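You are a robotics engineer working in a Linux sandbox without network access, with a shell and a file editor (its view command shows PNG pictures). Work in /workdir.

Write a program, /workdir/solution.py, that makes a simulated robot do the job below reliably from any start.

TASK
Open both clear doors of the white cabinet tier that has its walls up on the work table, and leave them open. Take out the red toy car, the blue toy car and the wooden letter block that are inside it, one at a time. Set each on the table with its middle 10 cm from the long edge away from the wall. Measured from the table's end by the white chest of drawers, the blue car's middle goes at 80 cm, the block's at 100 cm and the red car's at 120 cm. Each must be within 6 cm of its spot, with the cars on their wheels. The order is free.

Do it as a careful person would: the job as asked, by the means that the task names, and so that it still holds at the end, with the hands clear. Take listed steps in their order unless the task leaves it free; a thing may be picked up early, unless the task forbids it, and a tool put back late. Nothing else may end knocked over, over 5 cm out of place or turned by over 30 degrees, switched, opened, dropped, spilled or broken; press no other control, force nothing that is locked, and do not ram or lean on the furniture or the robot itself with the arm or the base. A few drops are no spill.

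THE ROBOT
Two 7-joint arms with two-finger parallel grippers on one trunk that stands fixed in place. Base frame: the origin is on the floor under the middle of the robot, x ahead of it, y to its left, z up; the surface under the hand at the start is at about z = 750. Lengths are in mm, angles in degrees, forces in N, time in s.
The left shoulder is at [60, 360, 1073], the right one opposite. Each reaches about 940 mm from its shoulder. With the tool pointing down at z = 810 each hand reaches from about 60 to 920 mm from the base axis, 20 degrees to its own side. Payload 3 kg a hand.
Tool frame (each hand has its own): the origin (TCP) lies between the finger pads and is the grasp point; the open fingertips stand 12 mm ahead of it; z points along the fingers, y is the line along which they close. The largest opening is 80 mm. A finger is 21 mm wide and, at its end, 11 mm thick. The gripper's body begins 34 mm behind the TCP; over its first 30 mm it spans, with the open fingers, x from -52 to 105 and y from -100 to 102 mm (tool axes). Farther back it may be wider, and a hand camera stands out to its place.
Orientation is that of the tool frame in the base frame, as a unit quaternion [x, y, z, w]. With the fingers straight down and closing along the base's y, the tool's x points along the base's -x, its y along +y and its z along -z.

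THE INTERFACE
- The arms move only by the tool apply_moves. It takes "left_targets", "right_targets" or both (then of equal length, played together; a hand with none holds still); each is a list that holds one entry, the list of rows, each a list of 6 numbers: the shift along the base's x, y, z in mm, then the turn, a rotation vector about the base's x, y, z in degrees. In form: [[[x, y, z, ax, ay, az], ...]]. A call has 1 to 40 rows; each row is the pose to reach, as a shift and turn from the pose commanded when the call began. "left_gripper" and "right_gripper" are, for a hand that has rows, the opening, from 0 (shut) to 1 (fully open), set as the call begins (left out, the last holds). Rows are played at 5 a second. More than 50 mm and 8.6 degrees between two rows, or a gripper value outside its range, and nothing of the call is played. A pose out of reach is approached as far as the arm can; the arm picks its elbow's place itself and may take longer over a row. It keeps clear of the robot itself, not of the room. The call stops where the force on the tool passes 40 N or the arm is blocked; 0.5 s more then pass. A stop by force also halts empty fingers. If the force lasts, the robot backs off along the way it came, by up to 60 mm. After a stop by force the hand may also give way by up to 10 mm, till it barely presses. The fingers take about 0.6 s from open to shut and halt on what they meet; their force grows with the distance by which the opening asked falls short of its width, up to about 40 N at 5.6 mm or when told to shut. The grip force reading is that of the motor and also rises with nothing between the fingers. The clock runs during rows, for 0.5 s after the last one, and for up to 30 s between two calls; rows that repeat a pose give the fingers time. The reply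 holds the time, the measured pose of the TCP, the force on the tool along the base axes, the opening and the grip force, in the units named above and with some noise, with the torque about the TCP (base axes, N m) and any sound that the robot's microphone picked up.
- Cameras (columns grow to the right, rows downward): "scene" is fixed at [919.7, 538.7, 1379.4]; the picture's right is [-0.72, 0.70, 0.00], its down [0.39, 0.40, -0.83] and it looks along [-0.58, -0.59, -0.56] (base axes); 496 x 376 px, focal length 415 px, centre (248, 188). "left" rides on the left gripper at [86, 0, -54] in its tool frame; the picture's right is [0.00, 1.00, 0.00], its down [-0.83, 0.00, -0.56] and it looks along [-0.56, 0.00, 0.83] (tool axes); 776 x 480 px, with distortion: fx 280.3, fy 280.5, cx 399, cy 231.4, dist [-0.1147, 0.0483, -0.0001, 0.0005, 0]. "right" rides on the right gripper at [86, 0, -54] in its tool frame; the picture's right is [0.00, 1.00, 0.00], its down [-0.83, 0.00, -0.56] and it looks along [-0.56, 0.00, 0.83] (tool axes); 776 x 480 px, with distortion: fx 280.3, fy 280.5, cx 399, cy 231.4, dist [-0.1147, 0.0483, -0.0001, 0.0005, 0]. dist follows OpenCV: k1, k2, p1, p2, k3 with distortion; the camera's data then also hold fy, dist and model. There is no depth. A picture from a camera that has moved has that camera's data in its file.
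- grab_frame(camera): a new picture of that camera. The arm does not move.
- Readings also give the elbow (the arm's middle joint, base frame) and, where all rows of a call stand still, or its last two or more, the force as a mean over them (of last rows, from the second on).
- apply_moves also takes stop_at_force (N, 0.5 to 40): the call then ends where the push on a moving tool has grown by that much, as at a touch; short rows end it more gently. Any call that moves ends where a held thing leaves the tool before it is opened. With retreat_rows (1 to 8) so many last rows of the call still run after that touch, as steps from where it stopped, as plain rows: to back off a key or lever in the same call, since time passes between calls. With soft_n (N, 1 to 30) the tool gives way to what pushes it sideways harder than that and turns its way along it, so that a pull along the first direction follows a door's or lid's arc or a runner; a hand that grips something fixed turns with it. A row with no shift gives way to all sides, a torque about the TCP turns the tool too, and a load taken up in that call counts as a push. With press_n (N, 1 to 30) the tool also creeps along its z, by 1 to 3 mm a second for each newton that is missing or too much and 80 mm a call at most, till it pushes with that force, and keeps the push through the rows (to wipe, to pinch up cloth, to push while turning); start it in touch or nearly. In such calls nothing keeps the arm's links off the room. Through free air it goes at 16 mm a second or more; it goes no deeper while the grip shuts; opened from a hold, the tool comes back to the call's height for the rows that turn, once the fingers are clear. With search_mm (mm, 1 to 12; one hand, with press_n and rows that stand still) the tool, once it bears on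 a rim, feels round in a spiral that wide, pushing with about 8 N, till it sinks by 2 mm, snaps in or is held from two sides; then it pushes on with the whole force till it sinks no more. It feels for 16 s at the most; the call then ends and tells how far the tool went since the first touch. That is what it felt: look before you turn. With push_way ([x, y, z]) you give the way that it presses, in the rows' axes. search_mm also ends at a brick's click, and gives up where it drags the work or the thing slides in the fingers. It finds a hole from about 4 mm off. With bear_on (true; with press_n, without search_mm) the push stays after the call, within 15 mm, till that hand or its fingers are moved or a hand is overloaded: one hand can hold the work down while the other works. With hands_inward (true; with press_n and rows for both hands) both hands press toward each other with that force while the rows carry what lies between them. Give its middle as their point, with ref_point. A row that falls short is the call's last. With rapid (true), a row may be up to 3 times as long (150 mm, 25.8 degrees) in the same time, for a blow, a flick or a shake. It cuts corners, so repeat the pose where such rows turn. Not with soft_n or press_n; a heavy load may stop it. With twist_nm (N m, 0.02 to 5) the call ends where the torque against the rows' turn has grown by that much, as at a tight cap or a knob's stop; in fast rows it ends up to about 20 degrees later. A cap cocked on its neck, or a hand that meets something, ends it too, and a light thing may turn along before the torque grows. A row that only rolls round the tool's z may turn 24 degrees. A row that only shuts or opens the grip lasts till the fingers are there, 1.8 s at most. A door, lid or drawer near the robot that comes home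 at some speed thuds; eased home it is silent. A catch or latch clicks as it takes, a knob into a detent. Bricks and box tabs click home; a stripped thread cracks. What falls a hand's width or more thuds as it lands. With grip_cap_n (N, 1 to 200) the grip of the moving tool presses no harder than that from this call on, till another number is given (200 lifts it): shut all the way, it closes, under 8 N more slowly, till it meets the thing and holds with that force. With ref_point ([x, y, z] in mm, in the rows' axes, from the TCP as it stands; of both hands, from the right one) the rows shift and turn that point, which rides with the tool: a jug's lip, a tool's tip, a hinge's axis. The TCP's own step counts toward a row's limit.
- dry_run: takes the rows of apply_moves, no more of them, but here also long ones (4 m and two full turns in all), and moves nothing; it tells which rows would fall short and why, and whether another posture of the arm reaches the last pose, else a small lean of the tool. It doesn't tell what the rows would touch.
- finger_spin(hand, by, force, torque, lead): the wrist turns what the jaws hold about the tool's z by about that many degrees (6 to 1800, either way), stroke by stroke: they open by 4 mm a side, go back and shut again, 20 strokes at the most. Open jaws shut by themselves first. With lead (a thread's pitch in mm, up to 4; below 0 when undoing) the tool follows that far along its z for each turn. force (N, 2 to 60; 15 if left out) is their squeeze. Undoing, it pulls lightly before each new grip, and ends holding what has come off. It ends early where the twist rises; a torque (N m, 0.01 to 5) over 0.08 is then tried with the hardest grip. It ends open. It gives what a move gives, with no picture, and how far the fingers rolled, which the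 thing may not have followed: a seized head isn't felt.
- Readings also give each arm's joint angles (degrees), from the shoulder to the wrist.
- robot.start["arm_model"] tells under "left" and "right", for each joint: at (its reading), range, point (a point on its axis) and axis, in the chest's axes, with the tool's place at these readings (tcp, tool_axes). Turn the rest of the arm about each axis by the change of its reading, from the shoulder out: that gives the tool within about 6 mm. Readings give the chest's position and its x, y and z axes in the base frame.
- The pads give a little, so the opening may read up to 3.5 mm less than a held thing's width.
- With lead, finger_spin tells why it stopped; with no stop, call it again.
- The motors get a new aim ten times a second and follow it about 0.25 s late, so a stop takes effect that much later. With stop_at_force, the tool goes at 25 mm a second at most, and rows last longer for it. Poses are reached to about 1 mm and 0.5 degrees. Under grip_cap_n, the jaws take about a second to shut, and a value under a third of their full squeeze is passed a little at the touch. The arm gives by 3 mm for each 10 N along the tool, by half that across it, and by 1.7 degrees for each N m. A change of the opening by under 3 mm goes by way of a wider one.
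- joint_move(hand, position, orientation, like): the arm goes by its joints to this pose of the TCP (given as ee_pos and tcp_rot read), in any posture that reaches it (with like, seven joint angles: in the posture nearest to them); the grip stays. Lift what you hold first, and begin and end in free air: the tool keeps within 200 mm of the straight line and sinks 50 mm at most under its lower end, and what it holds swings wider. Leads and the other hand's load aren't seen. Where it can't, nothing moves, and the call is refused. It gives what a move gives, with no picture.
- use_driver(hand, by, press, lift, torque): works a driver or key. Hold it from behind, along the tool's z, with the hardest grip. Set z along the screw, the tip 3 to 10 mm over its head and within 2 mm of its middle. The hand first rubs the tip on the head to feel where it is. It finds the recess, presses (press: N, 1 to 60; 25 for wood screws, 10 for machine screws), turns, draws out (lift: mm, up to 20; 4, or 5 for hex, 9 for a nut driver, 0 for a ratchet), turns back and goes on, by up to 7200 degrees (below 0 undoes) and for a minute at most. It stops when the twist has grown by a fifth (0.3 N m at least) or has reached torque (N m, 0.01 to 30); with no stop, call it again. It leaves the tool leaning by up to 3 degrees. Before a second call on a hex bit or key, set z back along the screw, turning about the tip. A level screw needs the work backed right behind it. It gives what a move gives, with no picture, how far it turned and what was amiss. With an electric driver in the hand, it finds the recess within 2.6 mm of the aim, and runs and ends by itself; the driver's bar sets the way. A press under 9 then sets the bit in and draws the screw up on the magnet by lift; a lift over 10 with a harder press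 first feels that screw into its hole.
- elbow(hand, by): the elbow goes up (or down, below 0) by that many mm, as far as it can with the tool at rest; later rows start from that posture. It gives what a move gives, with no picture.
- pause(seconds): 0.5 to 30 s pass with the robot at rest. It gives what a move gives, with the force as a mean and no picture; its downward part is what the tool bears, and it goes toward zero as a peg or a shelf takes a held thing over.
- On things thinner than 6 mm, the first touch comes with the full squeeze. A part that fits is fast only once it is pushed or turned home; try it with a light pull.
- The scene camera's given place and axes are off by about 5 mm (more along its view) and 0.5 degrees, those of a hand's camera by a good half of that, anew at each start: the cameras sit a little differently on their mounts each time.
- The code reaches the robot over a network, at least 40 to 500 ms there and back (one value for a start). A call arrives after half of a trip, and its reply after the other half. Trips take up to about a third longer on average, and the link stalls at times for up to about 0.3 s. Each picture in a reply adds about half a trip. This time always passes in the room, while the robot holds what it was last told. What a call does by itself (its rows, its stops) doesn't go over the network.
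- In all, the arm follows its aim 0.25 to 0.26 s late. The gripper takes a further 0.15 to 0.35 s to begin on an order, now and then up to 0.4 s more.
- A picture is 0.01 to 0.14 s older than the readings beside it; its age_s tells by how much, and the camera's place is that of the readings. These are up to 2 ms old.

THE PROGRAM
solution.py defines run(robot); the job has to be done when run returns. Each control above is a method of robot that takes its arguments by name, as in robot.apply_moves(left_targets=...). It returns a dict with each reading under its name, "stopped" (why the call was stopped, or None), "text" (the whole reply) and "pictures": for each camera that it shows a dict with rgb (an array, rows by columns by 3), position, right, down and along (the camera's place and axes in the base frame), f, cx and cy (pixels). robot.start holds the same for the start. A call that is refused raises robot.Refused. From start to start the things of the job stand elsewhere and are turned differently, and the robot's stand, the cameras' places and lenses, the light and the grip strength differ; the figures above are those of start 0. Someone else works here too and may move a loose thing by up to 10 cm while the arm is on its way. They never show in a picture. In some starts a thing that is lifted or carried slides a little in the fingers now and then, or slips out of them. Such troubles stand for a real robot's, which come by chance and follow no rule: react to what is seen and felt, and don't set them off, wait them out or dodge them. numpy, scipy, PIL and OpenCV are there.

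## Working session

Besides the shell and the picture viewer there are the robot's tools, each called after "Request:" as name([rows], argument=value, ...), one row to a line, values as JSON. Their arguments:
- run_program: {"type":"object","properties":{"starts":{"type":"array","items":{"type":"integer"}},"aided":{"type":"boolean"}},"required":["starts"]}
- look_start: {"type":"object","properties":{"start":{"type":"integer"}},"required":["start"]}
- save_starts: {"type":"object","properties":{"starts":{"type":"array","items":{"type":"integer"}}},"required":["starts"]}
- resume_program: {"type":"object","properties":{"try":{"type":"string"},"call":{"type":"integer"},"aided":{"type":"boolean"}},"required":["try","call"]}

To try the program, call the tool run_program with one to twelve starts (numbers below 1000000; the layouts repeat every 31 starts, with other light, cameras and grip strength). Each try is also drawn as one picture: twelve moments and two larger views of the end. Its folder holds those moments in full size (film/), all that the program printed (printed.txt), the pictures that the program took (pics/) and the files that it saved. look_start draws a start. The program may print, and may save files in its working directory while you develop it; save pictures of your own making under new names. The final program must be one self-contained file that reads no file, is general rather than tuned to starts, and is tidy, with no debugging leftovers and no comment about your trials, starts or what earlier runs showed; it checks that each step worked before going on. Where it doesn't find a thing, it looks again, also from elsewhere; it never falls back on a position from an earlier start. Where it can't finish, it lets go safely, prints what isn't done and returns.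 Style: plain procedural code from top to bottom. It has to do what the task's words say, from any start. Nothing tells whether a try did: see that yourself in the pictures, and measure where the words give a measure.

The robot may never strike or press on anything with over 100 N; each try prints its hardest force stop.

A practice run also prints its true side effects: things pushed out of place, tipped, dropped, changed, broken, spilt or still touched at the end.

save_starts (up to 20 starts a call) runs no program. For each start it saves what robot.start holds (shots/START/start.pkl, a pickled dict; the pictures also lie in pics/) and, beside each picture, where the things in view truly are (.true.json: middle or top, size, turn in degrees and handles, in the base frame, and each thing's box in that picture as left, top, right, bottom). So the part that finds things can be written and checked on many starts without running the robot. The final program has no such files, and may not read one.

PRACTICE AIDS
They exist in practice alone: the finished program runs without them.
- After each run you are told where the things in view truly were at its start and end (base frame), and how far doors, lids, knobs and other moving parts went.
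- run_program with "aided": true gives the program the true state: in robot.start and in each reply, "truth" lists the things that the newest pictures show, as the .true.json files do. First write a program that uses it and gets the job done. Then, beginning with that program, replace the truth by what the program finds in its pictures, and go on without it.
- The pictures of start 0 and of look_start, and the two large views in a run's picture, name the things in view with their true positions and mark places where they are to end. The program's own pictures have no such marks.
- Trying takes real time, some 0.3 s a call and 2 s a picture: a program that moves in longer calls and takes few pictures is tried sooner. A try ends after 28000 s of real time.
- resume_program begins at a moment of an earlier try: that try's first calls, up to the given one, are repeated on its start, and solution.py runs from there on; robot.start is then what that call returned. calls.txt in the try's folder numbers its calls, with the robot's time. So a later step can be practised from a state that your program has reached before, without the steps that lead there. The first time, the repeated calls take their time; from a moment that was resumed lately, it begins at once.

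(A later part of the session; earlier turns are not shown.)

```bash
cd /workdir && cat src/c_move.py src/d_plan.py
```

```text
# ---------------------------------------------------------------- moving

def measured_pose(job, hand):
    yaw, roll, pitch = Rotation.from_quat(job["readings"][hand + "_tcp_rot"]).as_euler("ZXY", degrees=True)
    near = job["aim"][hand][3] if hand in job["aim"] else 0.0
    return np.array([*job["readings"][hand + "_ee_pos"], near + wrap(yaw - near), roll, wrap(pitch - 180)])


def take_reply(job, hand, reply, aim):
    """Keeps the readings and the pose that the next rows will count from."""
    job["readings"].update(reply)
    job["aim"][hand] = np.array(aim, float)
    reached = measured_pose(job, hand)
    if reply["stopped"] or np.linalg.norm(reached[:3] - job["aim"][hand][:3]) > 4:
        job["aim"][hand] = reached


def move(job, hand, waypoints, step=45, opening=None, **options):
    """Moves the hand straight through the waypoints. Gives the reason if it was stopped."""
    poses = between(job["aim"][hand], waypoints, step, 8)
    if opening is not None:
        options[hand + "_gripper"] = opening / 80
    while poses:
        start = job["aim"][hand]
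        count = 1
        while count < min(len(poses), 40) and np.abs(poses[count][3:] - start[3:]).sum() < 170:
            count += 1
        part, poses = np.array(poses[:count]), poses[count:]
        turns = (tool_rotation(part) * tool_rotation(start).inv()).as_rotvec(degrees=True)
        options[hand + "_targets"] = [np.hstack([part[:, :3] - start[:3], turns]).tolist()]
        reply = job["robot"].apply_moves(**options)
        take_reply(job, hand, reply, part[-1])
        if reply["stopped"]:
            return reply["stopped"]
    return None


def set_grip(job, hand, opening, force=200):
    """Opens or shuts the fingers with the hand at rest. Gives the opening that they end at."""
    move(job, hand, [job["aim"][hand]], opening=opening, grip_cap_n=force)
    return job["readings"][hand + "_width"]


def shifted(pose, by):
    return np.asarray(pose, float) + [*by, 0, 0, 0]


def rise(job, hand):
    """Lifts the hand straight up over everything. High over the tier, where the arm is stretched, it also comes
    nearer. Where the robot is in its own way, it first goes toward the free middle of the table, more upright."""
    for _ in range(4):
        pose = job["aim"][hand]
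        if pose[2] < TRAVEL_Z - 20:
            nearer = max(0, pose[0] - 700) if pose[2] > CARRY_Z - 10 else 0
            move(job, hand, [shifted(pose, (-nearer, 0, TRAVEL_Z - pose[2]))])
        pose = job["aim"][hand]
        if pose[2] > CARRY_Z + 10:
            return
        if pose[0] < 450:
            move(job, hand, [(2 * pose + (400, 0, pose[2], pose[3], 0, 0)) / 3], stop_at_force=8)
        take_reply(job, hand, job["robot"].elbow(hand=hand, by=100), job["aim"][hand])
    raise GiveUp(f"the {hand} hand can't rise")


def travel(job, hand, pose, joints=None):
    """Takes an empty hand to a pose high over everything, into a posture with the elbow up."""
    pose = np.array(pose, float)
    rise(job, hand)
    if joints is None:
        joints = elbow_up(job, hand, pose[None])[0]
    try:
        reply = job["robot"].joint_move(hand=hand, position=pose[:3].tolist(),
                                        orientation=tool_rotation(pose).as_quat().tolist(), like=joints.tolist())
        take_reply(job, hand, reply, pose)
    except job["robot"].Refused:
        move(job, hand, [pose])


def park(job, hand):
    """Puts the hand high at its own side, with the elbow out of the other arm's way."""
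    pose = np.array([400, SIDE[hand] * 650, 1100, 0, 0, 0], float)
    if np.abs(job["aim"][hand] - pose).max() > 10:
        travel(job, hand, pose, elbow_up(job, hand, pose[None], -60)[0])


def take_turn(job, hand):
    """Gets the other hand out of this one's way."""
    park(job, "left" if hand == "right" else "right")


# ---------------------------------------------------------------- planning

def in_tier(job, points):
    local = to_local(job["tier"], points)
    return (local[..., 0] > 0) & (local[..., 0] < 402) & (np.abs(local[..., 1]) < 235)


def spot_of(job, name):
    return to_base(job["table"], (*SPOTS[name], TABLE_Z))


def on_side(toy):
    return toy["roll"] % 180 != 0


def grip_width(name, toy):
    return 36.0 if name == "block" else 52.0 if on_side(toy) else 38.0


def toy_roll(toy, yaw):
    """The toy's roll as a hand with this yaw counts it."""
    return toy["roll"] if abs(wrap(yaw - toy["place"][2])) < 90 else -toy["roll"]


def backed_off(pose, by):
    return shifted(pose, -by * tool_rotation(pose).as_matrix()[:, 2])


def grasp_pose(name, toy, yaw, lean, pitch):
    """The pose that closes on the toy's middle; lean is the roll beyond the one that fits its faces.
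    A car that isn't on its wheels is taken with the fingertips only, so that it can be rolled on the table."""
    roll = wrap(toy_roll(toy, yaw), 90) + lean
    least, top, half = (21, 36, 18) if name == "block" else (43 if on_side(toy) else 49 if toy["roll"] else 33, 62, 28)
    slant = np.arccos(np.cos(np.radians(lean)) * np.cos(np.radians(pitch)))
    under_palm = top + half * np.tan(slant) - 32 / np.cos(slant)
    over_floor = 16 + np.sin(np.radians(np.abs([roll, pitch]))) @ (50, 10)
    middle = to_base(toy["place"], (0, -11 * np.sin(np.radians(toy["roll"])), 0))
    return np.array([middle[0], middle[1], toy["floor"] + max(least, under_palm, over_floor), yaw, roll, pitch])


def way_in(job, grasp, early):
    """Four poses: high enough to travel, hovering over the walls, just above the toy, and round it.
    The first two already have the share early of the grasp's lean."""
    above = backed_off(grasp, 65)
    depth, across, _ = to_local(job["tier"], above[:3])
    if in_tier(job, grasp[:3]):
        depth, across = np.clip(depth, 135, 160), np.clip(across, -110, 110)
    elif abs(across) < HINGE_Y - depth:
        depth = min(depth, -130)
    ready, hover = to_base(job["tier"], [(min(depth, 50), across, TRAVEL_Z), (depth, across, CARRY_Z)])
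    angles = grasp[3:] * (1, early, early)
    return np.array([[*ready, *angles], [*hover, *angles], above, grasp])


def way_out(job, start, top, release, depth, lift):
    """Eight poses: lifted, at the height for carrying, clear of the tier, low over the table, over the place,
    on it, off it, and high again. A rolled hand leaves almost level, which draws the car over toward it."""
    over, off = shifted(release, (0, 0, lift)), backed_off(release, 85 if release[4] else 65)
    if release[4]:
        off[2] = release[2] + 12
    top_depth, across, _ = to_local(job["tier"], top[:3])
    clear = np.array([*to_base(job["tier"], (min(depth, top_depth), across, top[2])), *(top[3:] + over[3:]) / 2])
    low = (2 * clear + over) / 3
    low[2:] = over[2:]
    return np.array([start, top, clear, low, over, release, off, shifted(off, (0, 0, TRAVEL_Z - off[2]))])


def safety(gap, spare):
    """Nothing for a path with room to spare, less the tighter it is, and minus infinity if it won't do."""
    tightness = 0.1 * np.maximum(24 - gap, 0) ** 2 + 0.12 * np.maximum(16 - spare, 0) ** 2
    return np.where((gap > 2) & (spare > 2), -tightness, -np.inf)


def release_poses(job, name, grasp):
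    """Where the toy can be let go, each with a cost: on its spot, or on free table, where the other hand can
    take over. A car that isn't on its wheels is let go rolled so far that it tips toward them."""
    toy = job["toys"][name]
    roll = toy_roll(toy, grasp[3])
    rolls = [0] if roll == 0 else [-51 * np.sign(roll)] if on_side(toy) else [44, -44]
    places = [(spot_of(job, name), 45, 0)] if roll == 0 else []
    if roll != 0 or toy["floor"] > TABLE_Z:
        places += [(to_base(job["tier"], (-170, across, TABLE_Z)), 90, 10) for across in (-100, 0, 100)]
    balls = np.array(HAND_BALLS, float)
    for (place, yaw_step, cost), new_roll in itertools.product(places, rolls):
        yaws = job["table"][2] + np.arange(-270, 271, yaw_step)
        for yaw in yaws[np.abs(yaws - grasp[3]) < 190]:
            release = np.array([*place, yaw, new_roll, grasp[5]])
            lowest = np.min(tool_rotation(release).apply(balls[:, :3])[:, 2] - balls[:, 3])
            release[2] += max(grasp[2] - toy["floor"], 7 - lowest)
            askew = abs(wrap(yaw - job["table"][2] - 90, 90 if name == "block" else 180)) > 1
            yield release, cost + 0.02 * abs(yaw - grasp[3]) + 3 * askew


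def plan_release(job, name, plan):
    """The best way out for a way in, and its merit. A toy from the table is carried low if it can be."""
    hand, (ready, hover, above, grasp) = plan["hand"], plan["in"]
    routes = [(hover, ready, -130, 35, 0), (hover, ready, -190, 90, 2)]
    if job["toys"][name]["floor"] == TABLE_Z:
        routes = [(above, above, -130, 35, 0), (above, above, -130, 75, 1), (hover, ready, -130, 35, 6), (hover, ready, -190, 90, 8)]
    ways = list(itertools.product(release_poses(job, name, grasp), routes))
    paths = np.array([way_out(job, start, top, release, depth, lift) for (release, _), (start, top, depth, lift, _) in ways])
    held = [(0, 0, 0, 26)] if name == "block" else [(x, 0, 0, 34) for x in (-40, 0, 40)]
    joints = solve_joints(job, hand, np.tile(plan["joints"], (len(paths), 1)), paths[:, 0], 8)[0]
    gap, spare = try_paths(job, hand, joints, paths, HAND_BALLS + held, obstacles(job, but=name))
    merits = safety(gap, spare) - [release[-1] + route[-1] for release, route in ways]
    return paths[merits.argmax()], merits.max()


def grasp_options(job, name, variants):
    """The ways in that reach the toy and touch nothing, best first; one that was tried before counts for less.
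    Variants are rows of skew, lean, pitch, the elbow's swing and the early share of the lean."""
    toy = job["toys"][name]
    opening = min(80.0, grip_width(name, toy) + 32)
    period = 90 if name == "block" else 180
    options = []
    for hand, side in SIDE.items():
        yaws = [yaw for yaw in wrap(toy["place"][2], period) + np.arange(-360, 361, period) if -230 < side * yaw < 125]
        choices = np.array([(yaw, *variant) for yaw in yaws for variant in variants])
        paths = np.array([way_in(job, grasp_pose(name, toy, yaw + skew, lean, pitch), early)
                          for yaw, skew, lean, pitch, _, early in choices])
        joints = elbow_up(job, hand, paths[:, 0], choices[:, 4])
        gap, spare = try_paths(job, hand, joints, paths, HAND_BALLS + finger_balls(opening), obstacles(job, but=name))
        repeats = sum(np.abs(paths[:, 3] - grasp).max(axis=1) < 20 for grasp in job["tried"][hand])
        merits = safety(gap, spare) - np.abs(choices) @ [0.005, 0.4, 0.4, 0.1, 0.02, 0] - 10 * repeats
        options += [{"hand": hand, "joints": joints[i], "in": paths[i], "opening": opening, "gap": gap[i], "merit": merits[i]}
                    for i in np.flatnonzero(np.isfinite(merits))]
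    return sorted(options, key=lambda option: -option["merit"])


def plan_fetch(job, name):
    """The hand, posture, way in and way out that keep clearest with the least lean, or None.
    Plain grasps are tried first, then more and more slanted ones."""
    plain = list(itertools.product([0], (-10, 0, 10), range(-30, 31, 10), (0, 50, -50), [1]))
    scatter = np.random.default_rng(0).uniform((-1, -1, -1, -90, 0), (1, 1, 1, 90, 1), (3, 700, 5))
    best, best_merit = None, -np.inf
    for variants in [plain, *scatter * [[(8, 22, 30, 1, 1)], [(14, 32, 40, 1, 1)], [(20, 40, 48, 1, 1)]]]:
        for plan in grasp_options(job, name, variants)[:15]:
            if plan["merit"] > best_merit:
                plan["out"], merit = plan_release(job, name, plan)
                if plan["merit"] + merit > best_merit:
                    best, best_merit = plan, plan["merit"] + merit
        if best_merit > -32:
            break
    return best
```

```bash
cd /workdir && cat src/f_job.py
```

```text
# ---------------------------------------------------------------- finding

def view_from(job, hand, pose):
    take_turn(job, hand)
    travel(job, hand, pose)
    return look(job, hand)


def tier_pose(job, depth, across, z, yaw=0, roll=0, pitch=0):
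    """A pose given in the tier's axes."""
    return np.array([*to_base(job["tier"], (depth, across, z)), job["tier"][2] + yaw, roll, pitch])


def find_table(job):
    for x, y, yaw in ((380, -620, -80), (300, -720, -90), (420, -520, -100)):
        job["table"] = see_table(view_from(job, "right", (x, y, 1100, yaw, 0, -10)))
        if job["table"] is not None:
            return
    raise GiveUp("the table's corner wasn't found")


def find_tier(job, hand):
    """Looks for the tier from close by where it was last seen, and from farther back if it isn't there."""
    for x, y in ((430, 0), (330, 100), (330, -100), (520, 0)):
        if job["tier"] is not None:
            place = see_tier(view_from(job, hand, tier_pose(job, -70, 0, TRAVEL_Z)), job["tier"], 120)
            if place is not None:
                job["tier"] = place
                return
        job["tier"] = see_tier(view_from(job, hand, (x, y, 1090, 0, 0, 0)), (600, 0), 220)
    if job["tier"] is None:
        raise GiveUp("the tier wasn't found")


def find_toys(job, hand, names):
    """Looks over the tier and the table, from more and more places, till the named toys are seen well."""
    find_tier(job, hand)
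    other = "left" if hand == "right" else "right"
    views = [(hand, tier_pose(job, 100, SIDE[hand] * 30, TRAVEL_Z)),
             (hand, (*to_base(job["table"], (150, 1000 + SIDE[hand] * 30, TRAVEL_Z)), job["table"][2], 0, 8))]
    for eye in (hand, other):
        side = SIDE[eye]
        views += [(eye, tier_pose(job, -190, side * 300, TRAVEL_Z)), (eye, tier_pose(job, -130, side * 200, TRAVEL_Z, -side * 90)),
                  (eye, tier_pose(job, 150, side * 120, TRAVEL_Z, -side * 90)), (eye, tier_pose(job, 130, side * 290, TRAVEL_Z))]
    matches = dict.fromkeys(SPOTS, 0.0)
    for eye, pose in views:
        picture = view_from(job, eye, pose)
        for name in SPOTS:
            toy = see_toy(job, picture, name)
            if toy is not None and toy["match"] > max(matches[name], 0 if name in names else GOOD_MATCH):
                job["toys"][name], matches[name] = toy, toy["match"]
        if all(matches[name] > GOOD_MATCH for name in names):
            break
    for name in names:
        if matches[name] == 0:
            job["toys"].pop(name, None)


# ---------------------------------------------------------------- the doors

def push_ajar(job, hand):
    """Reaches over the top bar with one finger and pushes the door off its magnet from inside."""
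    side = SIDE[hand]

    def fingertip_at(depth, z):
        return tier_pose(job, depth - 20, side * 140, z + 37, -side * 90, -side * 45)

    upright = tier_pose(job, 5, side * 140, TRAVEL_Z, -side * 90)
    travel(job, hand, upright)
    move(job, hand, [fingertip_at(25, 990)], opening=80)
    if not move(job, hand, [fingertip_at(25, 927)], stop_at_force=6):
        for _ in range(3):
            move(job, hand, [fingertip_at(-30, 927)], step=3, stop_at_force=3.5)
            if distance(job["aim"][hand], fingertip_at(-30, 927)) < 18:
                break
        move(job, hand, [fingertip_at(25, 927)], step=20)
    move(job, hand, [fingertip_at(25, 990), upright], step=30)


def door_pose(job, hand, angle, z):
    """The pose with a finger on each side of the door when it is open by this angle."""
    side, turn = SIDE[hand], np.radians(angle)
    return tier_pose(job, -180 * np.sin(turn), side * (HINGE_Y - 180 * np.cos(turn)), z, side * (90 - angle))


def feels_door(job, hand):
    """Pinches lightly, and leaves the fingers loose round what they found."""
    thickness = set_grip(job, hand, 0, force=8)
    set_grip(job, hand, 16)
    return 1.5 < thickness < 9


def swing_open(job, hand, angle):
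    """Takes the door's top edge loosely between the fingers and leads it round. Tells if it got there."""
    travel(job, hand, door_pose(job, hand, angle, TRAVEL_Z))
    move(job, hand, [door_pose(job, hand, angle, 995)], opening=40)
    held = not move(job, hand, [door_pose(job, hand, angle, 945)], stop_at_force=6) and feels_door(job, hand)
    if held:
        arc = [door_pose(job, hand, turn, 945) for turn in np.linspace(angle, DOOR_OPEN, 25)[1:]]
        held = not move(job, hand, arc) and feels_door(job, hand)
    set_grip(job, hand, 40)
    rise(job, hand)
    set_grip(job, hand, 80)
    return held


def open_door(job, hand):
    for angles in ([DOOR_AJAR], DOOR_AJAR + np.array([3, 11, 19]), np.arange(DOOR_AJAR, DOOR_OPEN, 9)):
        find_tier(job, hand)
        push_ajar(job, hand)
        for angle in angles:
            if swing_open(job, hand, angle):
                job["open"].append(hand)
                return
    raise GiveUp(f"the {hand} door didn't open")


# ---------------------------------------------------------------- the toys

def in_place(job, name):
    toy = job["toys"].get(name)
    return toy is not None and toy["roll"] == 0 and distance(toy["place"], spot_of(job, name)) < 30


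def holds(job, hand):
    return job["holding"] == hand and 25 < job["readings"][hand + "_width"] < 68


def let_go(job, hand, lowest, opening, away):
    """Lowers what the hand holds till it rests on something, then opens and moves away by that much."""
    down = shifted(job["aim"][hand], (0, 0, lowest - job["aim"][hand][2]))
    move(job, hand, [down], step=4, stop_at_force=5)
    set_grip(job, hand, opening)
    job["holding"] = None
    move(job, hand, [shifted(job["aim"][hand], away)], step=12)


def still_there(job, hand, name, within):
    """Looks at the toy again and keeps what shows. Tells if it lies as it did, or gives None if it doesn't show."""
    before, toy = job["toys"][name], see_toy(job, look(job, hand), name)
    if toy is None:
        return None
    job["toys"][name] = toy
    turned = abs(wrap(toy["place"][2] - before["place"][2], 90 if name == "block" else 180))
    return bool(distance(toy["place"], before["place"]) < within and turned < (25 if name == "block" else 10)
                and toy_roll(toy, before["place"][2]) % 360 == before["roll"] % 360)


def pick_up(job, name, plan):
    """Goes in to the toy, looking twice on the way, and lifts it. Tells if it is in the hand."""
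    hand, (ready, hover, above, grasp) = plan["hand"], plan["in"]
    planned = job["toys"][name]["place"]
    job["tried"][hand].append(grasp)
    take_turn(job, hand)
    travel(job, hand, ready, plan["joints"])
    move(job, hand, [hover], opening=plan["opening"])
    from_afar = still_there(job, hand, name, 20)
    if from_afar is False:
        return False
    above = shifted(above, (job["toys"][name]["place"] - planned) * (1, 1, 0))
    from_near = not move(job, hand, [above], stop_at_force=8) and still_there(job, hand, name, 12 if from_afar else 20)
    if from_near or from_afar and from_near is None:
        grasp = shifted(grasp, (job["toys"][name]["place"] - planned) * (1, 1, 0))
        move(job, hand, [grasp], stop_at_force=6)
        if job["aim"][hand][2] < grasp[2] + 7:
            job["holding"] = hand
            set_grip(job, hand, 0)
        if not holds(job, hand):
            set_grip(job, hand, plan["opening"])
            job["holding"] = None
        move(job, hand, [above], step=20)
    if holds(job, hand):
        move(job, hand, [plan["out"][0]], step=30)
    if not holds(job, hand):
        move(job, hand, [hover], step=30)
    return holds(job, hand)


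def set_down(job, name, plan):
    """Carries the toy out and lets it go. Tells if it was then seen where it was left."""
    hand, (_, top, clear, low, over, release, off, _) = plan["hand"], plan["out"]
    upright = job["toys"][name]["roll"] == 0
    if move(job, hand, [top, clear, low, over], step=35) and holds(job, hand):
        rise(job, hand)
        move(job, hand, [shifted(over, (0, 0, TRAVEL_Z - over[2]))])
    if not holds(job, hand):
        if job["aim"][hand][2] < CARRY_Z - 10:
            move(job, hand, [clear, top, plan["in"][1]])
        return False
    let_go(job, hand, release[2] - 25, 80 if upright else job["readings"][hand + "_width"] + 10, (off - release)[:3])
    del job["toys"][name]
    toy = see_toy(job, look(job, hand), name) if upright else None
    if toy is not None:
        job["toys"][name] = toy
    rise(job, hand)
    return toy is not None


def bring(job, name):
    """Fetches one toy to its spot, finding it anew whenever it has moved, slipped or been tipped."""
    for _ in range(8):
        if name not in job["toys"] or in_place(job, name):
            return
        plan = plan_fetch(job, name)
        if plan is None:
            return
        done = pick_up(job, name, plan) and set_down(job, name, plan)
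        job["holding"] = None
        if not done:
            rise(job, plan["hand"])
            set_grip(job, plan["hand"], 80)
            find_toys(job, plan["hand"], [name])


# ---------------------------------------------------------------- the job

def run(robot):
    job = {"robot": robot, "readings": dict(robot.start), "arms": robot.start["arm_model"], "aim": {},
           "table": None, "tier": None, "toys": {}, "open": [], "holding": None, "tried": {hand: [] for hand in SIDE}}
    for hand in SIDE:
        job["aim"][hand] = measured_pose(job, hand)
    try:
        find_table(job)
        for hand in ("right", "left"):
            open_door(job, hand)
        find_toys(job, "left", SPOTS)
        for _ in range(3):
            for name in SPOTS:
                bring(job, name)
            find_toys(job, "left", SPOTS)
            if all(in_place(job, name) for name in SPOTS):
                break
    except (GiveUp, robot.Refused) as reason:
        print("Stopped:", reason)
    for hand in SIDE:
        try:
            if holds(job, hand):
                let_go(job, hand, TABLE_Z + 15, 80, (0, 0, 65))
            park(job, hand)
        except (GiveUp, robot.Refused) as reason:
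            print("Stopped:", reason)
    undone = [f"the {hand} door isn't open" for hand in SIDE if hand not in job["open"]]
    undone += [f"the {name} isn't on its spot" for name in SPOTS if not in_place(job, name)]
    print("Not done: " + "; ".join(undone) if undone else "Done: both doors are open and the three toys are on their spots.")
```

```bash
cd /workdir && cat src/e_see.py; cat src/dev_log.py src/dev_tip.py; cat sm.sh lg.sh ev.sh
```

```text
# ---------------------------------------------------------------- seeing

def ramp(values, low, high):
    return np.clip((values - low) / (high - low), 0, 1)


def project(picture, points):
    axes = np.array([picture["right"], picture["down"], picture["along"]])
    rays = (np.asarray(points, float) - picture["position"]) @ axes.T
    flat = rays[..., :2] / np.maximum(rays[..., 2:], 1)
    square = np.minimum(flat[..., :1] ** 2 + flat[..., 1:] ** 2, 6)
    k1, k2, _, _, k3 = picture["dist"]
    flat *= 1 + square * (k1 + square * (k2 + square * k3))
    return np.clip(flat * [picture["f"], picture["fy"]] + [picture["cx"], picture["cy"]], -3000, 3000)


def sample(picture, shade, points):
    """A map's values where the picture shows these points; NaN where it doesn't."""
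    pixels = project(picture, points)
    return map_coordinates(picture[shade], [pixels[..., 1], pixels[..., 0]], order=1, cval=np.nan)


def fill_hull(canvas, pixels, value):
    cv2.fillConvexPoly(canvas, cv2.convexHull(np.round(pixels * 16).astype(np.int32)), value, shift=4)


def add_maps(picture, pose, opening):
    """Adds a map for each material to a hand's picture. The fingers serve as the grey and are blanked."""
    turn = tool_rotation(pose)
    hidden = np.zeros(picture["rgb"].shape[:2], np.uint8)
    hidden[int(project(picture, pose[:3] + turn.apply((30, 0, -30)))[1]):] = 1
    grey = []
    for side in (1, -1):
        finger = [(x, side * (opening / 2 + out), z) for x in (-13, 13)
                  for out, z in ((-3, 14), (15, 14), (36, -20), (36, -34), (-3, -34))]
        fill_hull(hidden, project(picture, pose[:3] + turn.apply(finger)), 1)
        grey += [(10, side * (opening / 2 + out), z) for out in (10, 13, 16) for z in (-22, -19, -16)]
    logs = np.log(cv2.GaussianBlur(picture["rgb"].astype(np.float32), (0, 0), 0.8) + 8)
    columns, rows = project(picture, pose[:3] + turn.apply(grey)).astype(int).T
    tints = logs[..., :2] - logs[..., 1:]
    tints -= np.clip(np.median(tints[rows, columns], axis=0), -0.12, 0.12)
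    tints[hidden > 0] = np.nan
    red_green, green_blue = tints[..., 0], tints[..., 1]
    picture["brown"] = ramp(red_green + green_blue, 0.05, 0.55)
    picture["white"] = 1 - ramp(np.abs(red_green) + np.abs(green_blue), 0.05, 0.4)
    picture["red car"] = np.minimum(red_green - green_blue, red_green)
    picture["blue car"] = -red_green - green_blue
    picture["wood"] = ramp(red_green + green_blue, 0.08, 0.32) * ramp(green_blue - red_green, 0.45, 0.3)
    picture["warm"] = ramp(red_green + green_blue, 0.04, 0.18)
    unlettered = cv2.morphologyEx(logs[..., 1], cv2.MORPH_CLOSE, np.ones((7, 7)))
    picture["pale"] = 2 * picture["warm"] * (unlettered - np.median(unlettered[picture["wood"] > 0.5]))


def edge_steps(picture, shade, places, edges, gaps):
    """For each place and edge: by how much the shade is higher just inside the edge than just outside.
    Edges run anticlockwise as (start, end, foot, top); one that faces the camera shows at its foot."""
    cos, sin = np.cos(np.radians(places[:, 2:])), np.sin(np.radians(places[:, 2:]))
    steps = []
    for start, end, foot, top in edges:
        run = np.subtract(end, start)
        count = 6 + int(np.hypot(*run) / 25)
        out = np.r_[-np.resize(gaps, count), np.resize(gaps, count)]
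        x, y = (np.tile(np.linspace(start, end, count), (2, 1)) + np.outer(out, (run[1], -run[0])) / np.hypot(*run)).T
        points = np.stack([places[:, :1] + cos * x - sin * y, places[:, 1:2] + sin * x + cos * y, 0 * cos * x], axis=2)
        facing = np.sum((picture["position"] - points[:, 0]) * (points[:, count] - points[:, 0]), axis=1) > 0
        points[..., 2] = np.where(facing[:, None], foot - out, np.resize(top, 2 * count) + out)
        inner, outer = np.split(sample(picture, shade, points), 2, axis=1)
        step = np.clip(inner - outer, -1, 1)
        steps.append(np.nansum(step, axis=1) / np.maximum(np.isfinite(step).sum(axis=1), 0.6 * count))
    return np.array(steps).T


def fit_outline(picture, shade, edges, near, reach, step, gaps=(2, 4, 6), allowed=None):
    """The place, within reach of near, at which the edges show best, and how well (1 at most)."""
    place, reach, step = np.array(near, float), np.array(reach, float), np.array(step, float)
    while True:
        grid = np.stack(np.meshgrid(*[np.arange(-r, r + s / 2, s) for r, s in zip(reach, step)]), -1).reshape(-1, 3) + place
        if allowed is not None:
            grid = grid[allowed(grid)]
        if len(grid) == 0:
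            return place, 0.0
        steps = edge_steps(picture, shade, grid, edges, np.maximum(gaps, step[0]))
        scores = (steps.mean(axis=1) + steps.min(axis=1)) / 2
        if step[0] < 1.5:
            return grid[scores > scores.max() - 0.01].mean(axis=0), scores.max()
        place = grid[scores.argmax()]
        reach, step = 2 * step, step / 2


def see_table(picture):
    """The table's front corner by the chest of drawers, or None."""
    edges = [((0, 450), (0, 15), TABLE_Z, TABLE_Z), ((15, 0), (230, 0), TABLE_Z, TABLE_Z)]
    place, match = fit_outline(picture, "brown", edges, (220, -1000, 0), (160, 240, 12), (16, 16, 3))
    return place if match > 0.35 else None


def see_tier(picture, near, reach):
    """The place of the tier, from the foot and the upright ends of its white tray's front, or None."""
    heights = np.linspace(760, 782, 6)
    edges = [((-11, 220), (-11, 0), TABLE_Z, 788), ((-11, 0), (-11, -220), TABLE_Z, 788),
             ((-9, -240), (-8, -240), 770, heights), ((-8, 240), (-9, 240), 770, heights)]
    place, match = fit_outline(picture, "white", edges, (near[0], near[1], 0), (reach, reach, 20), (10, 10, 2.5))
    return place if match > FAIR_MATCH else None


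def in_work_area(job, points):
    """Which points lie in the tier or on the table before it."""
    depth, across, _ = np.moveaxis(to_local(job["tier"], points), -1, 0)
    on_table = to_local(job["table"], points)[..., 0] > 0
    return on_table & ((depth < 0) & (np.abs(across) < 650) | (depth < 400) & (np.abs(across) < 330))


def car_parts(roll):
    """The car's convex parts (body, cabin, left and right wheels) and windows as points over its middle."""
    around = np.linspace(0, 2 * np.pi, 12, endpoint=False)
    circle = np.c_[np.cos(around), np.sin(around)]
    sections = [(CAR_BODY, (-19, 19)), (CAR_CABIN, (-19, 19))]
    sections += [(16.5 * circle + (axle, 16.5), (20.5 * side, 31 * side)) for side in (1, -1) for axle in (-37.5, 37.5)]
    sections += [((20, 10.5) * circle + (-8, 46), (19 * side,)) for side in (1, -1)]
    turn = Rotation.from_euler("x", roll, degrees=True)
    parts = [turn.apply([(along, across, up - 31) for along, up in outline for across in faces]) for outline, faces in sections]
    return [part - (0, 0, np.vstack(parts)[:, 2].min()) for part in parts]


def draw_car(picture, parts, place, floor, corner, shape):
    """The car as the picture would show it, in a window of it: 1 is paint, 2 a wheel, 3 the car's window."""
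    points = to_base(place, np.vstack(parts)) + (0, 0, floor)
    outlines = np.split(project(picture, points) - corner, np.cumsum([len(part) for part in parts[:-1]]))
    left, right = points[-24], points[-12]
    seen_from = (picture["position"] - (left + right) / 2) @ (left - right) / 38
    order = ([(4, 2), (5, 2), (0, 1), (1, 1), (6, 3), (2, 2), (3, 2)] if seen_from > 19 else
             [(2, 2), (3, 2), (0, 1), (1, 1), (7, 3), (4, 2), (5, 2)] if seen_from < -19 else
             [(2, 2), (3, 2), (4, 2), (5, 2), (0, 1), (1, 1)])
    canvas = np.zeros(shape, np.uint8)
    for part, value in order:
        fill_hull(canvas, outlines[part], value)
    return canvas


def car_patch(job, picture, name):
    """The middle of the largest patch of the car's paint in the work area, or None."""
    x, y = np.meshgrid(np.arange(100, 1150, 4.0), np.arange(-800, 800, 4.0))
    points = np.stack([x, y, np.full_like(x, 792)], axis=2)
    painted = (sample(picture, name, points) > 0.17) & in_work_area(job, points)
    painted = cv2.morphologyEx(painted.astype(np.uint8), cv2.MORPH_OPEN, np.ones((3, 3)))
    count, labels, stats, _ = cv2.connectedComponentsWithStats(cv2.dilate(painted, np.ones((5, 5))))
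    if count == 1 or stats[1:, 4].max() < 200:
        return None
    return points[(labels == 1 + stats[1:, 4].argmax()) & (painted > 0)].mean(axis=0)


def see_car(job, picture, name):
    """The car as its outline matches the picture best, of all the ways it can lie, or None."""
    middle = car_patch(job, picture, name)
    if middle is None:
        return None
    floor = TIER_FLOOR_Z if in_tier(job, middle) else TABLE_Z
    box = project(picture, middle + list(itertools.product((-85, 85), (-85, 85), (-35, 30))))
    low, high = np.clip([box.min(axis=0), box.max(axis=0)], 0, picture[name].shape[::-1]).astype(int)
    paint, wood = (picture[shade][low[1]:high[1], low[0]:high[0]] for shade in (name, "wood"))
    paint = ramp(paint / np.median(paint[paint > 0.17]), 0.15, 0.5)
    wheel = (2 * wood - 1) * (1 - paint) * (floor > TABLE_Z) - paint / 2
    gains = np.nan_to_num([2 * paint - 1, wheel, paint / 2]) / np.nansum(paint)

    def misfit(place, parts):
        canvas = draw_car(picture, parts, place, floor, low, paint.shape)
        return -sum(gain[canvas == value].sum() for value, gain in enumerate(gains, 1))

    fits, before = [], job["toys"].get(name)
    for roll in CAR_ROLLS:
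        parts = car_parts(roll)
        yaw = min(range(0, 360, 15), key=lambda yaw: misfit((*middle[:2], yaw), parts))
        for start in np.array([[*middle[:2], yaw], [*middle[:2], yaw + 180]]):
            simplex = start + np.vstack([np.zeros(3), 10 * np.eye(3)])
            fit = minimize(misfit, start, (parts,), "Nelder-Mead", options={"initial_simplex": simplex, "xatol": 0.7, "fatol": 0.01})
            in_view = np.isfinite(sample(picture, name, to_base(fit.x, np.vstack(parts[:2])) + (0, 0, floor))).mean()
            as_before = before is not None and before["roll"] == roll and distance(before["place"], fit.x) < 25
            fits.append({"place": fit.x, "roll": roll, "floor": floor,
                         "match": (0.07 * as_before - fit.fun) * min(1, in_view / 0.8)})
    return max(fits, key=lambda fit: fit["match"])


def see_block(job, picture):
    """The block as it matches the picture best: by its outline in the tier, by its pale top on the table."""
    corners = np.array([(-18, -18), (18, -18), (18, 18), (-18, 18)])
    fits = []
    for floor, shade, foot in ((TIER_FLOOR_Z, "wood", TIER_FLOOR_Z), (TABLE_Z, "pale", TABLE_Z + 36)):
        def allowed(places):
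            tops = places * (1, 1, 0) + (0, 0, floor + 36)
            free = in_work_area(job, tops) & (in_tier(job, tops) == (floor > TABLE_Z)) & (sample(picture, "warm", tops) > 0.5)
            for car in (toy for name, toy in job["toys"].items() if name != "block"):
                free &= np.any(np.abs(to_local(car["place"], tops)[:, :2]) > (62, 31), axis=1)
            return free

        edges = [(0.85 * start + 0.15 * end, 0.15 * start + 0.85 * end, foot, floor + 36)
                 for start, end in zip(corners, np.roll(corners, -1, axis=0))]
        place, match = fit_outline(picture, shade, edges, (*job["tier"][:2], 0), (450, 450, 37.5), (5, 5, 15), (2.5,), allowed)
        fits.append({"place": place, "roll": 0, "floor": floor, "match": match})
    return max(fits, key=lambda fit: fit["match"])


def see_toy(job, picture, name):
    """The toy's place, roll and floor and how well they match the picture, or None if it doesn't show."""
    toy = see_block(job, picture) if name == "block" else see_car(job, picture, name)
    return toy if toy is not None and toy["match"] > FAIR_MATCH else None


def look(job, hand):
    picture = job["robot"].grab_frame(camera=hand)["pictures"][hand]
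    add_maps(picture, measured_pose(job, hand), job["readings"][hand + "_width"])
    return picture



import pickle,time
LOG=[]; OUT=open('dev.txt','w')
def say(*a): print(*a,file=OUT,flush=True)
np.set_printoptions(precision=1,suppress=True,linewidth=200)
class Spy:
    def __init__(s,robot): s.r=robot; s.start=robot.start; s.Refused=robot.Refused; s.last=dict(robot.start); s.truth=robot.start.get('truth'); s.n=0
    def __getattr__(s,name):
        def call(**kw):
            try: r=getattr(s.r,name)(**kw)
            except s.Refused as e:
                say('  REFUSED',name,e); raise
            s.truth=r.get('truth'); s.n+=1
            if name=='grab_frame':
                p=dict(r['pictures'][kw['camera']]); p['truth']=r.get('truth'); p['cam']=kw['camera']; p['tag']=str(s.n)
                p['state']={k:v for k,v in s.last.items() if k.startswith(('left_','right_','time'))}
                LOG.append(p)
                say(s.n,'PIC',len(LOG)-1,*([[(t['name'][:3],*map(int,t['centre']),t['yaw'],t['tilt']) for t in r['truth'] if t['name'] in('toy car','letter block')],[t['centre'][:2] for t in r['truth'] if t['name']=='base tier door frame'],[t['now'] for t in r['truth'] if t['name'] in('base tier left door','base tier right door')]] if r.get('truth') else []))
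            elif 'time_s' in r:
                s.last.update(r)
                h=kw.get('hand') or ('left' if 'left_targets' in kw else 'right')
                std=('left_','right_','chest','time_s','left joints','right joints')
                say(s.n,'%5.1f'%r['time_s'],name[0],h[0],np.round(r[h+'_ee_pos']).astype(int),'F',np.round(r[h+'_ft_force']).astype(int),'w',r[h+'_width'],'J',np.round(r[h+'_joint angles']).astype(int),*[l[:130] for l in r['text'].split('\n') if not l.startswith(std)])
            return r
        return call
def traced(f,show):
    def g(*a,**k):
        t=time.process_time(); r=f(*a,**k); say('    >',f.__name__,show(a,r),'%.1fs'%(time.process_time()-t)); return r
    return g
see_table=traced(see_table,lambda a,r:r); see_tier=traced(see_tier,lambda a,r:r)
see_car=traced(see_car,lambda a,r:r and (a[2],r['place'],r['roll'],round(float(r['match']),2)))
see_block=traced(see_block,lambda a,r:r and (r['place'],r['floor'],round(float(r['match']),2)))
def predict(job,r):
    J=r['joints'][None]; out=[]
    for path in (r['in'],np.vstack([r['in'][3:],r['in'][2:3],r['out'][:6]])):
        for p in between(path[0],path[1:],30,25): J=solve_joints(job,r['hand'],J,p[None],3)[0]
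        out.append(J[0].round())
    return out
plan_fetch=traced(plan_fetch,lambda a,r:r and (a[1],r['hand'],r['in'][3],round(float(r['gap'])),r['joints'].round(),r['out'][5],'pred',*predict(a[0],r)))
_run=run
def run(robot):
    try: _run(Spy(robot))
    finally: pickle.dump(LOG,open('log.pkl','wb'))

_rp=release_poses; _go=grasp_options
TODO={}
def grasp_options(job,name,variants):
    if TODO.get(name): variants=[v for v in variants if abs(v[2])>=29.9 and abs(v[1])<12] or variants
    return _go(job,name,variants)
def release_poses(job,name,grasp):
    if not TODO.get(name): yield from _rp(job,name,grasp); return
    balls=np.array(HAND_BALLS,float)
    for across in (-50,0,50):
        for yaw in np.arange(-180,181,30):
            rel=np.array([*to_base(job['tier'],(-200,across,750)),yaw,0,-88*np.sign(grasp[5])])
            rel[2]+=max(95,7-np.min(tool_rotation(rel).apply(balls[:,:3])[:,2]-balls[:,3]))
            yield rel,0.02*abs(yaw-grasp[3])
def _run(robot):
    job = {"robot": robot, "readings": dict(robot.start), "arms": robot.start["arm_model"], "aim": {}, "table": None, "tier": None, "toys": {}, "open": [], "holding": None,"tried":{'left':[],'right':[]}}
    for hand in SIDE: job["aim"][hand] = measured_pose(job, hand)
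    find_table(job); find_toys(job,'left',SPOTS)
    name='red car'
    bring(job,name)
    for k in range(3):
        TODO[name]=1; plan=plan_fetch(job,name); TODO[name]=0
        if pick_up(job,name,plan): set_down(job,name,plan)
        job['holding']=None; rise(job,plan['hand']); set_grip(job,plan['hand'],80); say('*** TIPPED'); find_toys(job,plan['hand'],[name])
        job['tried']={'left':[],'right':[]}
        bring(job,name)
        if not in_place(job,name): break
#!/bin/bash
W=400 ./lg.sh "$@" | grep "plan_fetch\|PIC\|TIPPED\|stopped\|thud\|OOR\|REFUSED" | sed "s/, 'pred'.*//" | awk '{k=$0; sub(/^[0-9]+ PIC [0-9]+/,"",k); if (k!=p || $2!="PIC") print; if ($2=="PIC") p=k}' | cut -c1-${C:-190}
#!/bin/bash
awk -v n=${2:-1} -v m=${3:-999} '/plan_fetch/{c++} c>=n&&c<=m' runs/$1/dev.txt | sed 's/array//g; s/  */ /g; s/stopped in row \([0-9]*\).*force on the tool changed.*/STOP\1/; s/stops so far: [0-9]*, the hardest at [0-9]* N//; s/hand out of reach, approached as far as the arm can/OOR/' | grep -v "see_tier\|see_car None" | cut -c1-${W:-215}
#!/bin/bash
for d in "$@"; do echo == $d; grep "plan_fetch\|stopped in\|reach\|leant\|heard\|REFUSED" $d/dev.txt | grep -v "F .* w .*force on the tool changed by as much" | sed 's/array//g; s/  */ /g' | cut -c1-${W:-200}; done
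```

```bash
cd /workdir && W=200 ./lg.sh 019_start23 | tail -n 90
```

```text
173 409.3 a r [ 438 -1 1077] F [0 0 1] w 80.0 J [ 64 -7 -37 146 107 69 36]
*** TIPPED
174 412.7 j r [ 568 14 1076] F [1 0 0] w 80.0 J [37 14 -1 99 0 67 36]
175 PIC 43 [('toy', 433, 30, 781, -90.0, 180), ('toy', 815, -94, 794, -90.0, 0), ('let', 785, 16, 781, -90.0, 0)] [[634.0, 16.0]] [0.0, 0.0]
176 415.4 j r [ 738 -18 1075] F [0 0 1] w 80.0 J [27 45 0 51 0 84 26]
177 PIC 44 [('toy', 433, 30, 781, -90.0, 180), ('toy', 815, -94, 794, -90.0, 0), ('let', 785, 16, 781, -90.0, 0)] [[634.0, 16.0]] [0.0, 0.0]
 > see_car ('blue car', ([817.8, -97.1, 269.8]), 0, 0.93) 0.2s
 > see_block (([789.3, 13.9, 0. ]), 763.0, 0.68) 0.4s
178 419.4 j r [ 380 -31 1075] F [0 0 0] w 80.0 J [ 41 -12 2 130 6 67 41]
179 PIC 45 [('toy', 433, 30, 781, -90.0, 180), ('toy', 815, -94, 794, -90.0, 0), ('let', 785, 16, 781, -90.0, 0)] [[634.0, 16.0]] [0.0, 0.0]
 > see_car ('red car', ([435.9, 26.8, 449.4]), 180, 0.91) 0.3s
 > see_car ('blue car', ([818.7, -97.9, 271.1]), 0, 1.02) 0.2s
 > see_block (([790.5, 12. , 5.6]), 763.0, 0.55) 1.2s
 > plan_fetch ('red car', 'right', ([435.9, 26.8, 799. , 89.4, 0. , 10. ]), 95, ([ 49., 4., -1., 111., -7., 72., -38.]), ([467.7, 110.7, 799. , 90. , -44. , 10. ]), 'pred', ([ 49., 28., -2., 123., -10
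180 429.3 j r [ 437 38 1075] F [0 0 0] w 80.0 J [ 44 4 4 111 -7 72 -38]
181 430.3 a r [ 437 38 1026] F [ 0 0 -1] w 69.9 J [ 44 7 5 115 -8 66 -37]
182 PIC 46 [('toy', 433, 30, 781, -90.0, 180), ('toy', 815, -94, 794, -90.0, 0), ('let', 785, 16, 781, -90.0, 0)] [[634.0, 16.0]] [0.0, 0.0]
 > see_car ('red car', ([435.7, 32.7, 269.8]), 180, 1.01) 0.2s
183 437.9 a r [436 44 862] F [ 0 0 -1] w 69.9 J [ 48 22 0 121 -10 45 -34]
184 PIC 47 [('toy', 433, 30, 781, -90.0, 180), ('toy', 815, -94, 794, -90.0, 0), ('let', 785, 16, 781, -90.0, 0)] [[634.0, 16.0]] [0.0, 0.0]
 > see_car ('red car', ([435. , 33.5, 270. ]), 180, 0.98) 0.5s
185 442.0 a r [436 32 798] F [ 0 -1 0] w 69.9 J [ 47 29 0 122 -11 37 -33]
186 443.8 a r [436 32 798] F [0 0 1] w 37.6 J [ 47 29 0 122 -11 37 -33]
187 445.3 a r [437 45 862] F [ 0 0 -2] w 37.6 J [ 47 22 1 121 -10 45 -34]
188 446.1 a r [436 39 862] F [ 0 1 -2] w 37.6 J [ 47 22 1 122 -10 45 -34]
189 448.6 a r [467 109 833] F [ 0 0 -1] w 37.6 J [ 74 34 -19 115 -64 36 28]
190 451.4 a r [467 111 799] F [-1 0 0] w 37.6 J [ 73 39 -19 113 -65 34 30] STOP11
191 452.7 a r [467 111 799] F [0 0 0] w 47.5 J [ 74 39 -19 113 -65 34 31]
192 454.5 a r [410 125 810] F [0 0 0] w 47.5 J [ 78 35 -17 117 -64 39 33]
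193 456.4 a r [ 410 125 1075] F [ 1 1 -1] w 47.5 J [ 76 6 -12 117 -52 59 7]
194 457.6 a r [ 410 125 1075] F [1 0 0] w 80.2 J [ 76 6 -12 117 -52 59 7]
195 459.7 j r [ 568 11 1075] F [ 0 -1 0] w 80.2 J [ 39 14 -3 100 1 67 36]
196 PIC 48 [('toy', 463, 110, 779, -92.0, 111), ('toy', 815, -94, 794, -90.0, 0), ('let', 785, 16, 781, -90.0, 0)] [[634.0, 16.0]] [0.0, 0.0]
197 462.4 j r [ 738 -17 1075] F [-1 0 0] w 80.2 J [27 45 -1 51 1 84 26]
198 PIC 49 [('toy', 463, 110, 779, -92.0, 111), ('toy', 815, -94, 794, -90.0, 0), ('let', 785, 16, 781, -90.0, 0)] [[634.0, 16.0]] [0.0, 0.0]
 > see_car ('blue car', ([817.4, -95.7, 269.9]), 0, 0.94) 0.2s
 > see_block (([789.3, 13.9, 3.8]), 763.0, 0.72) 0.3s
199 466.4 j r [ 379 -31 1075] F [-1 -1 0] w 80.2 J [ 42 -12 2 131 6 67 41]
200 PIC 50 [('toy', 463, 110, 779, -92.0, 111), ('toy', 815, -94, 794, -90.0, 0), ('let', 785, 16, 781, -90.0, 0)] [[634.0, 16.0]] [0.0, 0.0]
 > see_car ('red car', ([466.8, 107.4, 266.9]), -111, 0.8) 0.2s
 > see_car ('blue car', ([817.3, -98.3, 269.4]), 0, 1.0) 0.3s
 > see_block (([789.3, 12.6, 7.5]), 763.0, 0.57) 1.5s
 > plan_fetch ('red car', 'right', ([477. , 106.9, 793. , 86.9, 11. , 0. ]), 27, ([ 6., 27., 48., 90., -11., 78., -32.]), ([468. , 12.1, 808.3, 90. , -51. , 0. ]), 'pred', ([ 14., 47., 36., 102., -25.
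201 475.8 j r [ 490 106 1076] F [0 0 0] w 80.2 J [ 6 27 48 90 -11 78 -32]
202 476.9 a r [ 490 106 1025] F [0 0 1] w 80.2 J [ 7 29 46 95 -12 72 -32]
203 PIC 51 [('toy', 463, 110, 779, -92.0, 111), ('toy', 815, -94, 794, -90.0, 0), ('let', 785, 16, 781, -90.0, 0)] [[634.0, 16.0]] [0.0, 0.0]
 > see_car ('red car', ([464.9, 113.7, 267.6]), -111, 0.78) 0.4s
204 484.9 a r [488 112 856] F [ 0 0 -1] w 80.2 J [ 12 43 39 100 -22 55 -28]
205 PIC 52 [('toy', 463, 110, 779, -92.0, 111), ('toy', 815, -94, 794, -90.0, 0), ('let', 785, 16, 781, -90.0, 0)] [[634.0, 16.0]] [0.0, 0.0]
 > see_car ('red car', ([463.3, 114.8, 269.1]), -111, 0.77) 0.7s
206 489.2 a r [474 115 791] F [0 0 0] w 80.2 J [ 15 48 36 101 -25 48 -26]
207 491.2 a r [474 115 791] F [-1 0 0] w 53.6 J [ 15 48 36 101 -25 48 -26]
208 492.6 a r [487 112 856] F [-1 0 -1] w 53.6 J [ 12 42 39 100 -21 54 -28]
209 493.4 a r [490 107 856] F [ 0 -1 -2] w 53.6 J [ 12 42 39 101 -21 54 -29]
210 496.7 a r [467 12 842] F [ 1 1 -1] w 53.7 J [ 43 22 5 132 -108 39 56]
211 499.7 a r [468 13 806] F [0 0 0] w 53.7 J [ 43 27 6 130 -112 40 60] STOP11
212 500.9 a r [467 12 806] F [-1 -1 0] w 63.6 J [ 43 27 6 130 -112 40 61]
213 502.8 a r [403 12 816] F [0 0 0] w 63.6 J [ 46 22 9 138 -107 44 63]
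214 504.6 a r [ 401 13 1072] F [ 1 -1 0] w 63.6 J [ 45 -15 10 144 -69 40 17]
215 505.8 a r [ 401 13 1072] F [0 0 0] w 79.5 J [ 45 -15 10 144 -69 40 17]
216 508.3 j r [ 568 12 1075] F [-1 0 0] w 79.5 J [34 14 3 99 -1 67 37]
217 PIC 53 [('toy', 444, 7, 781, -90.0, 0), ('toy', 815, -94, 794, -90.0, 0), ('let', 785, 16, 781, -90.0, 0)] [[634.0, 16.0]] [0.0, 0.0]
218 511.2 j r [ 738 -17 1075] F [ 0 -1 0] w 79.5 J [27 45 0 50 0 85 27]
219 PIC 54 [('toy', 444, 7, 781, -90.0, 0), ('toy', 815, -94, 794, -90.0, 0), ('let', 785, 16, 781, -90.0, 0)] [[634.0, 16.0]] [0.0, 0.0]
 > see_car ('blue car', ([817.4, -96.9, 270.2]), 0, 0.95) 0.3s
 > see_block (([789.3, 13.5, 0. ]), 763.0, 0.71) 0.5s
220 515.4 j r [ 379 -31 1075] F [1 1 0] w 79.5 J [ 41 -12 2 131 6 67 41]
221 PIC 55 [('toy', 444, 7, 781, -90.0, 0), ('toy', 815, -94, 794, -90.0, 0), ('let', 785, 16, 781, -90.0, 0)] [[634.0, 16.0]] [0.0, 0.0]
 > see_car ('red car', ([446. , 4.1, 270.1]), 0, 0.89) 0.4s
 > see_car ('blue car', ([818.7, -97.1, 272. ]), 0, 1.03) 0.3s
 > see_block (([789.7, 12.7, 7.5]), 763.0, 0.55) 1.7s
 > plan_fetch ('red car', 'right', ([446. , 4.1, 783. , 90.1, 0. , 0. ]), 85, ([-11., -5., 53., 121., 5., 62., -50.]), ([330. , 199.4, 783. , 90. , 0. , 0. ]), 'pred', ([ 7., 34., 33., 127., -39., 29.
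222 523.4 j r [ 446 4 1076] F [-1 0 0] w 79.5 J [ -6 -4 48 121 4 62 -50]
223 525.0 a r [ 446 5 1025] F [ 0 1 -1] w 69.7 J [ -5 0 49 125 0 55 -46]
224 PIC 56 [('toy', 444, 7, 781, -90.0, 0), ('toy', 815, -94, 794, -90.0, 0), ('let', 785, 16, 781, -90.0, 0)] [[634.0, 16.0]] [0.0, 0.0]
 > see_car ('red car', ([446.5, 11.2, 270.1]), 0, 1.02) 0.3s
225 533.3 a r [449 12 847] F [-1 0 0] w 69.7 J [ 3 26 39 128 -28 35 -27]
226 PIC 57 [('toy', 444, 7, 781, -90.0, 0), ('toy', 815, -94, 794, -90.0, 0), ('let', 785, 16, 781, -90.0, 0)] [[634.0, 16.0]] [0.0, 0.0]
 > see_car ('red car', ([445.7, 12.3, 270.1]), 0, 0.98) 0.6s
227 537.5 a r [446 12 783] F [0 0 0] w 69.7 J [ 10 34 31 126 -37 29 -21]
228 539.4 a r [446 12 783] F [0 0 0] w 37.6 J [ 10 34 31 127 -37 29 -21]
229 540.9 a r [446 10 849] F [1 0 0] w 37.6 J [ 3 25 39 129 -28 34 -27]
230 541.7 a r [446 4 848] F [ 0 0 -2] w 37.6 J [ 3 24 39 130 -28 34 -28]
231 544.4 a r [329 200 817] F [ 0 0 -1] w 37.6 J [ 31 41 35 109 -35 41 -4]
232 547.2 a r [330 199 783] F [0 1 1] w 37.6 J [ 32 45 32 108 -37 39 -2] STOP11
233 549.1 a r [330 199 783] F [1 0 0] w 79.5 J [ 32 45 33 108 -37 39 -2]
234 551.0 a r [330 199 848] F [0 0 1] w 79.5 J [ 29 37 37 110 -32 44 -6]
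235 PIC 58 [('toy', 330, 195, 781, -90.0, 0), ('toy', 815, -94, 794, -90.0, 0), ('let', 785, 16, 781, -90.0, 0)] [[634.0, 16.0]] [0.0, 0.0]
 > see_car ('red car', ([331.7, 200.4, 269.8]), 0, 0.92) 0.6s
236 553.6 a r [ 330 200 1076] F [1 0 0] w 79.5 J [ 21 18 48 101 -14 68 -16]
```

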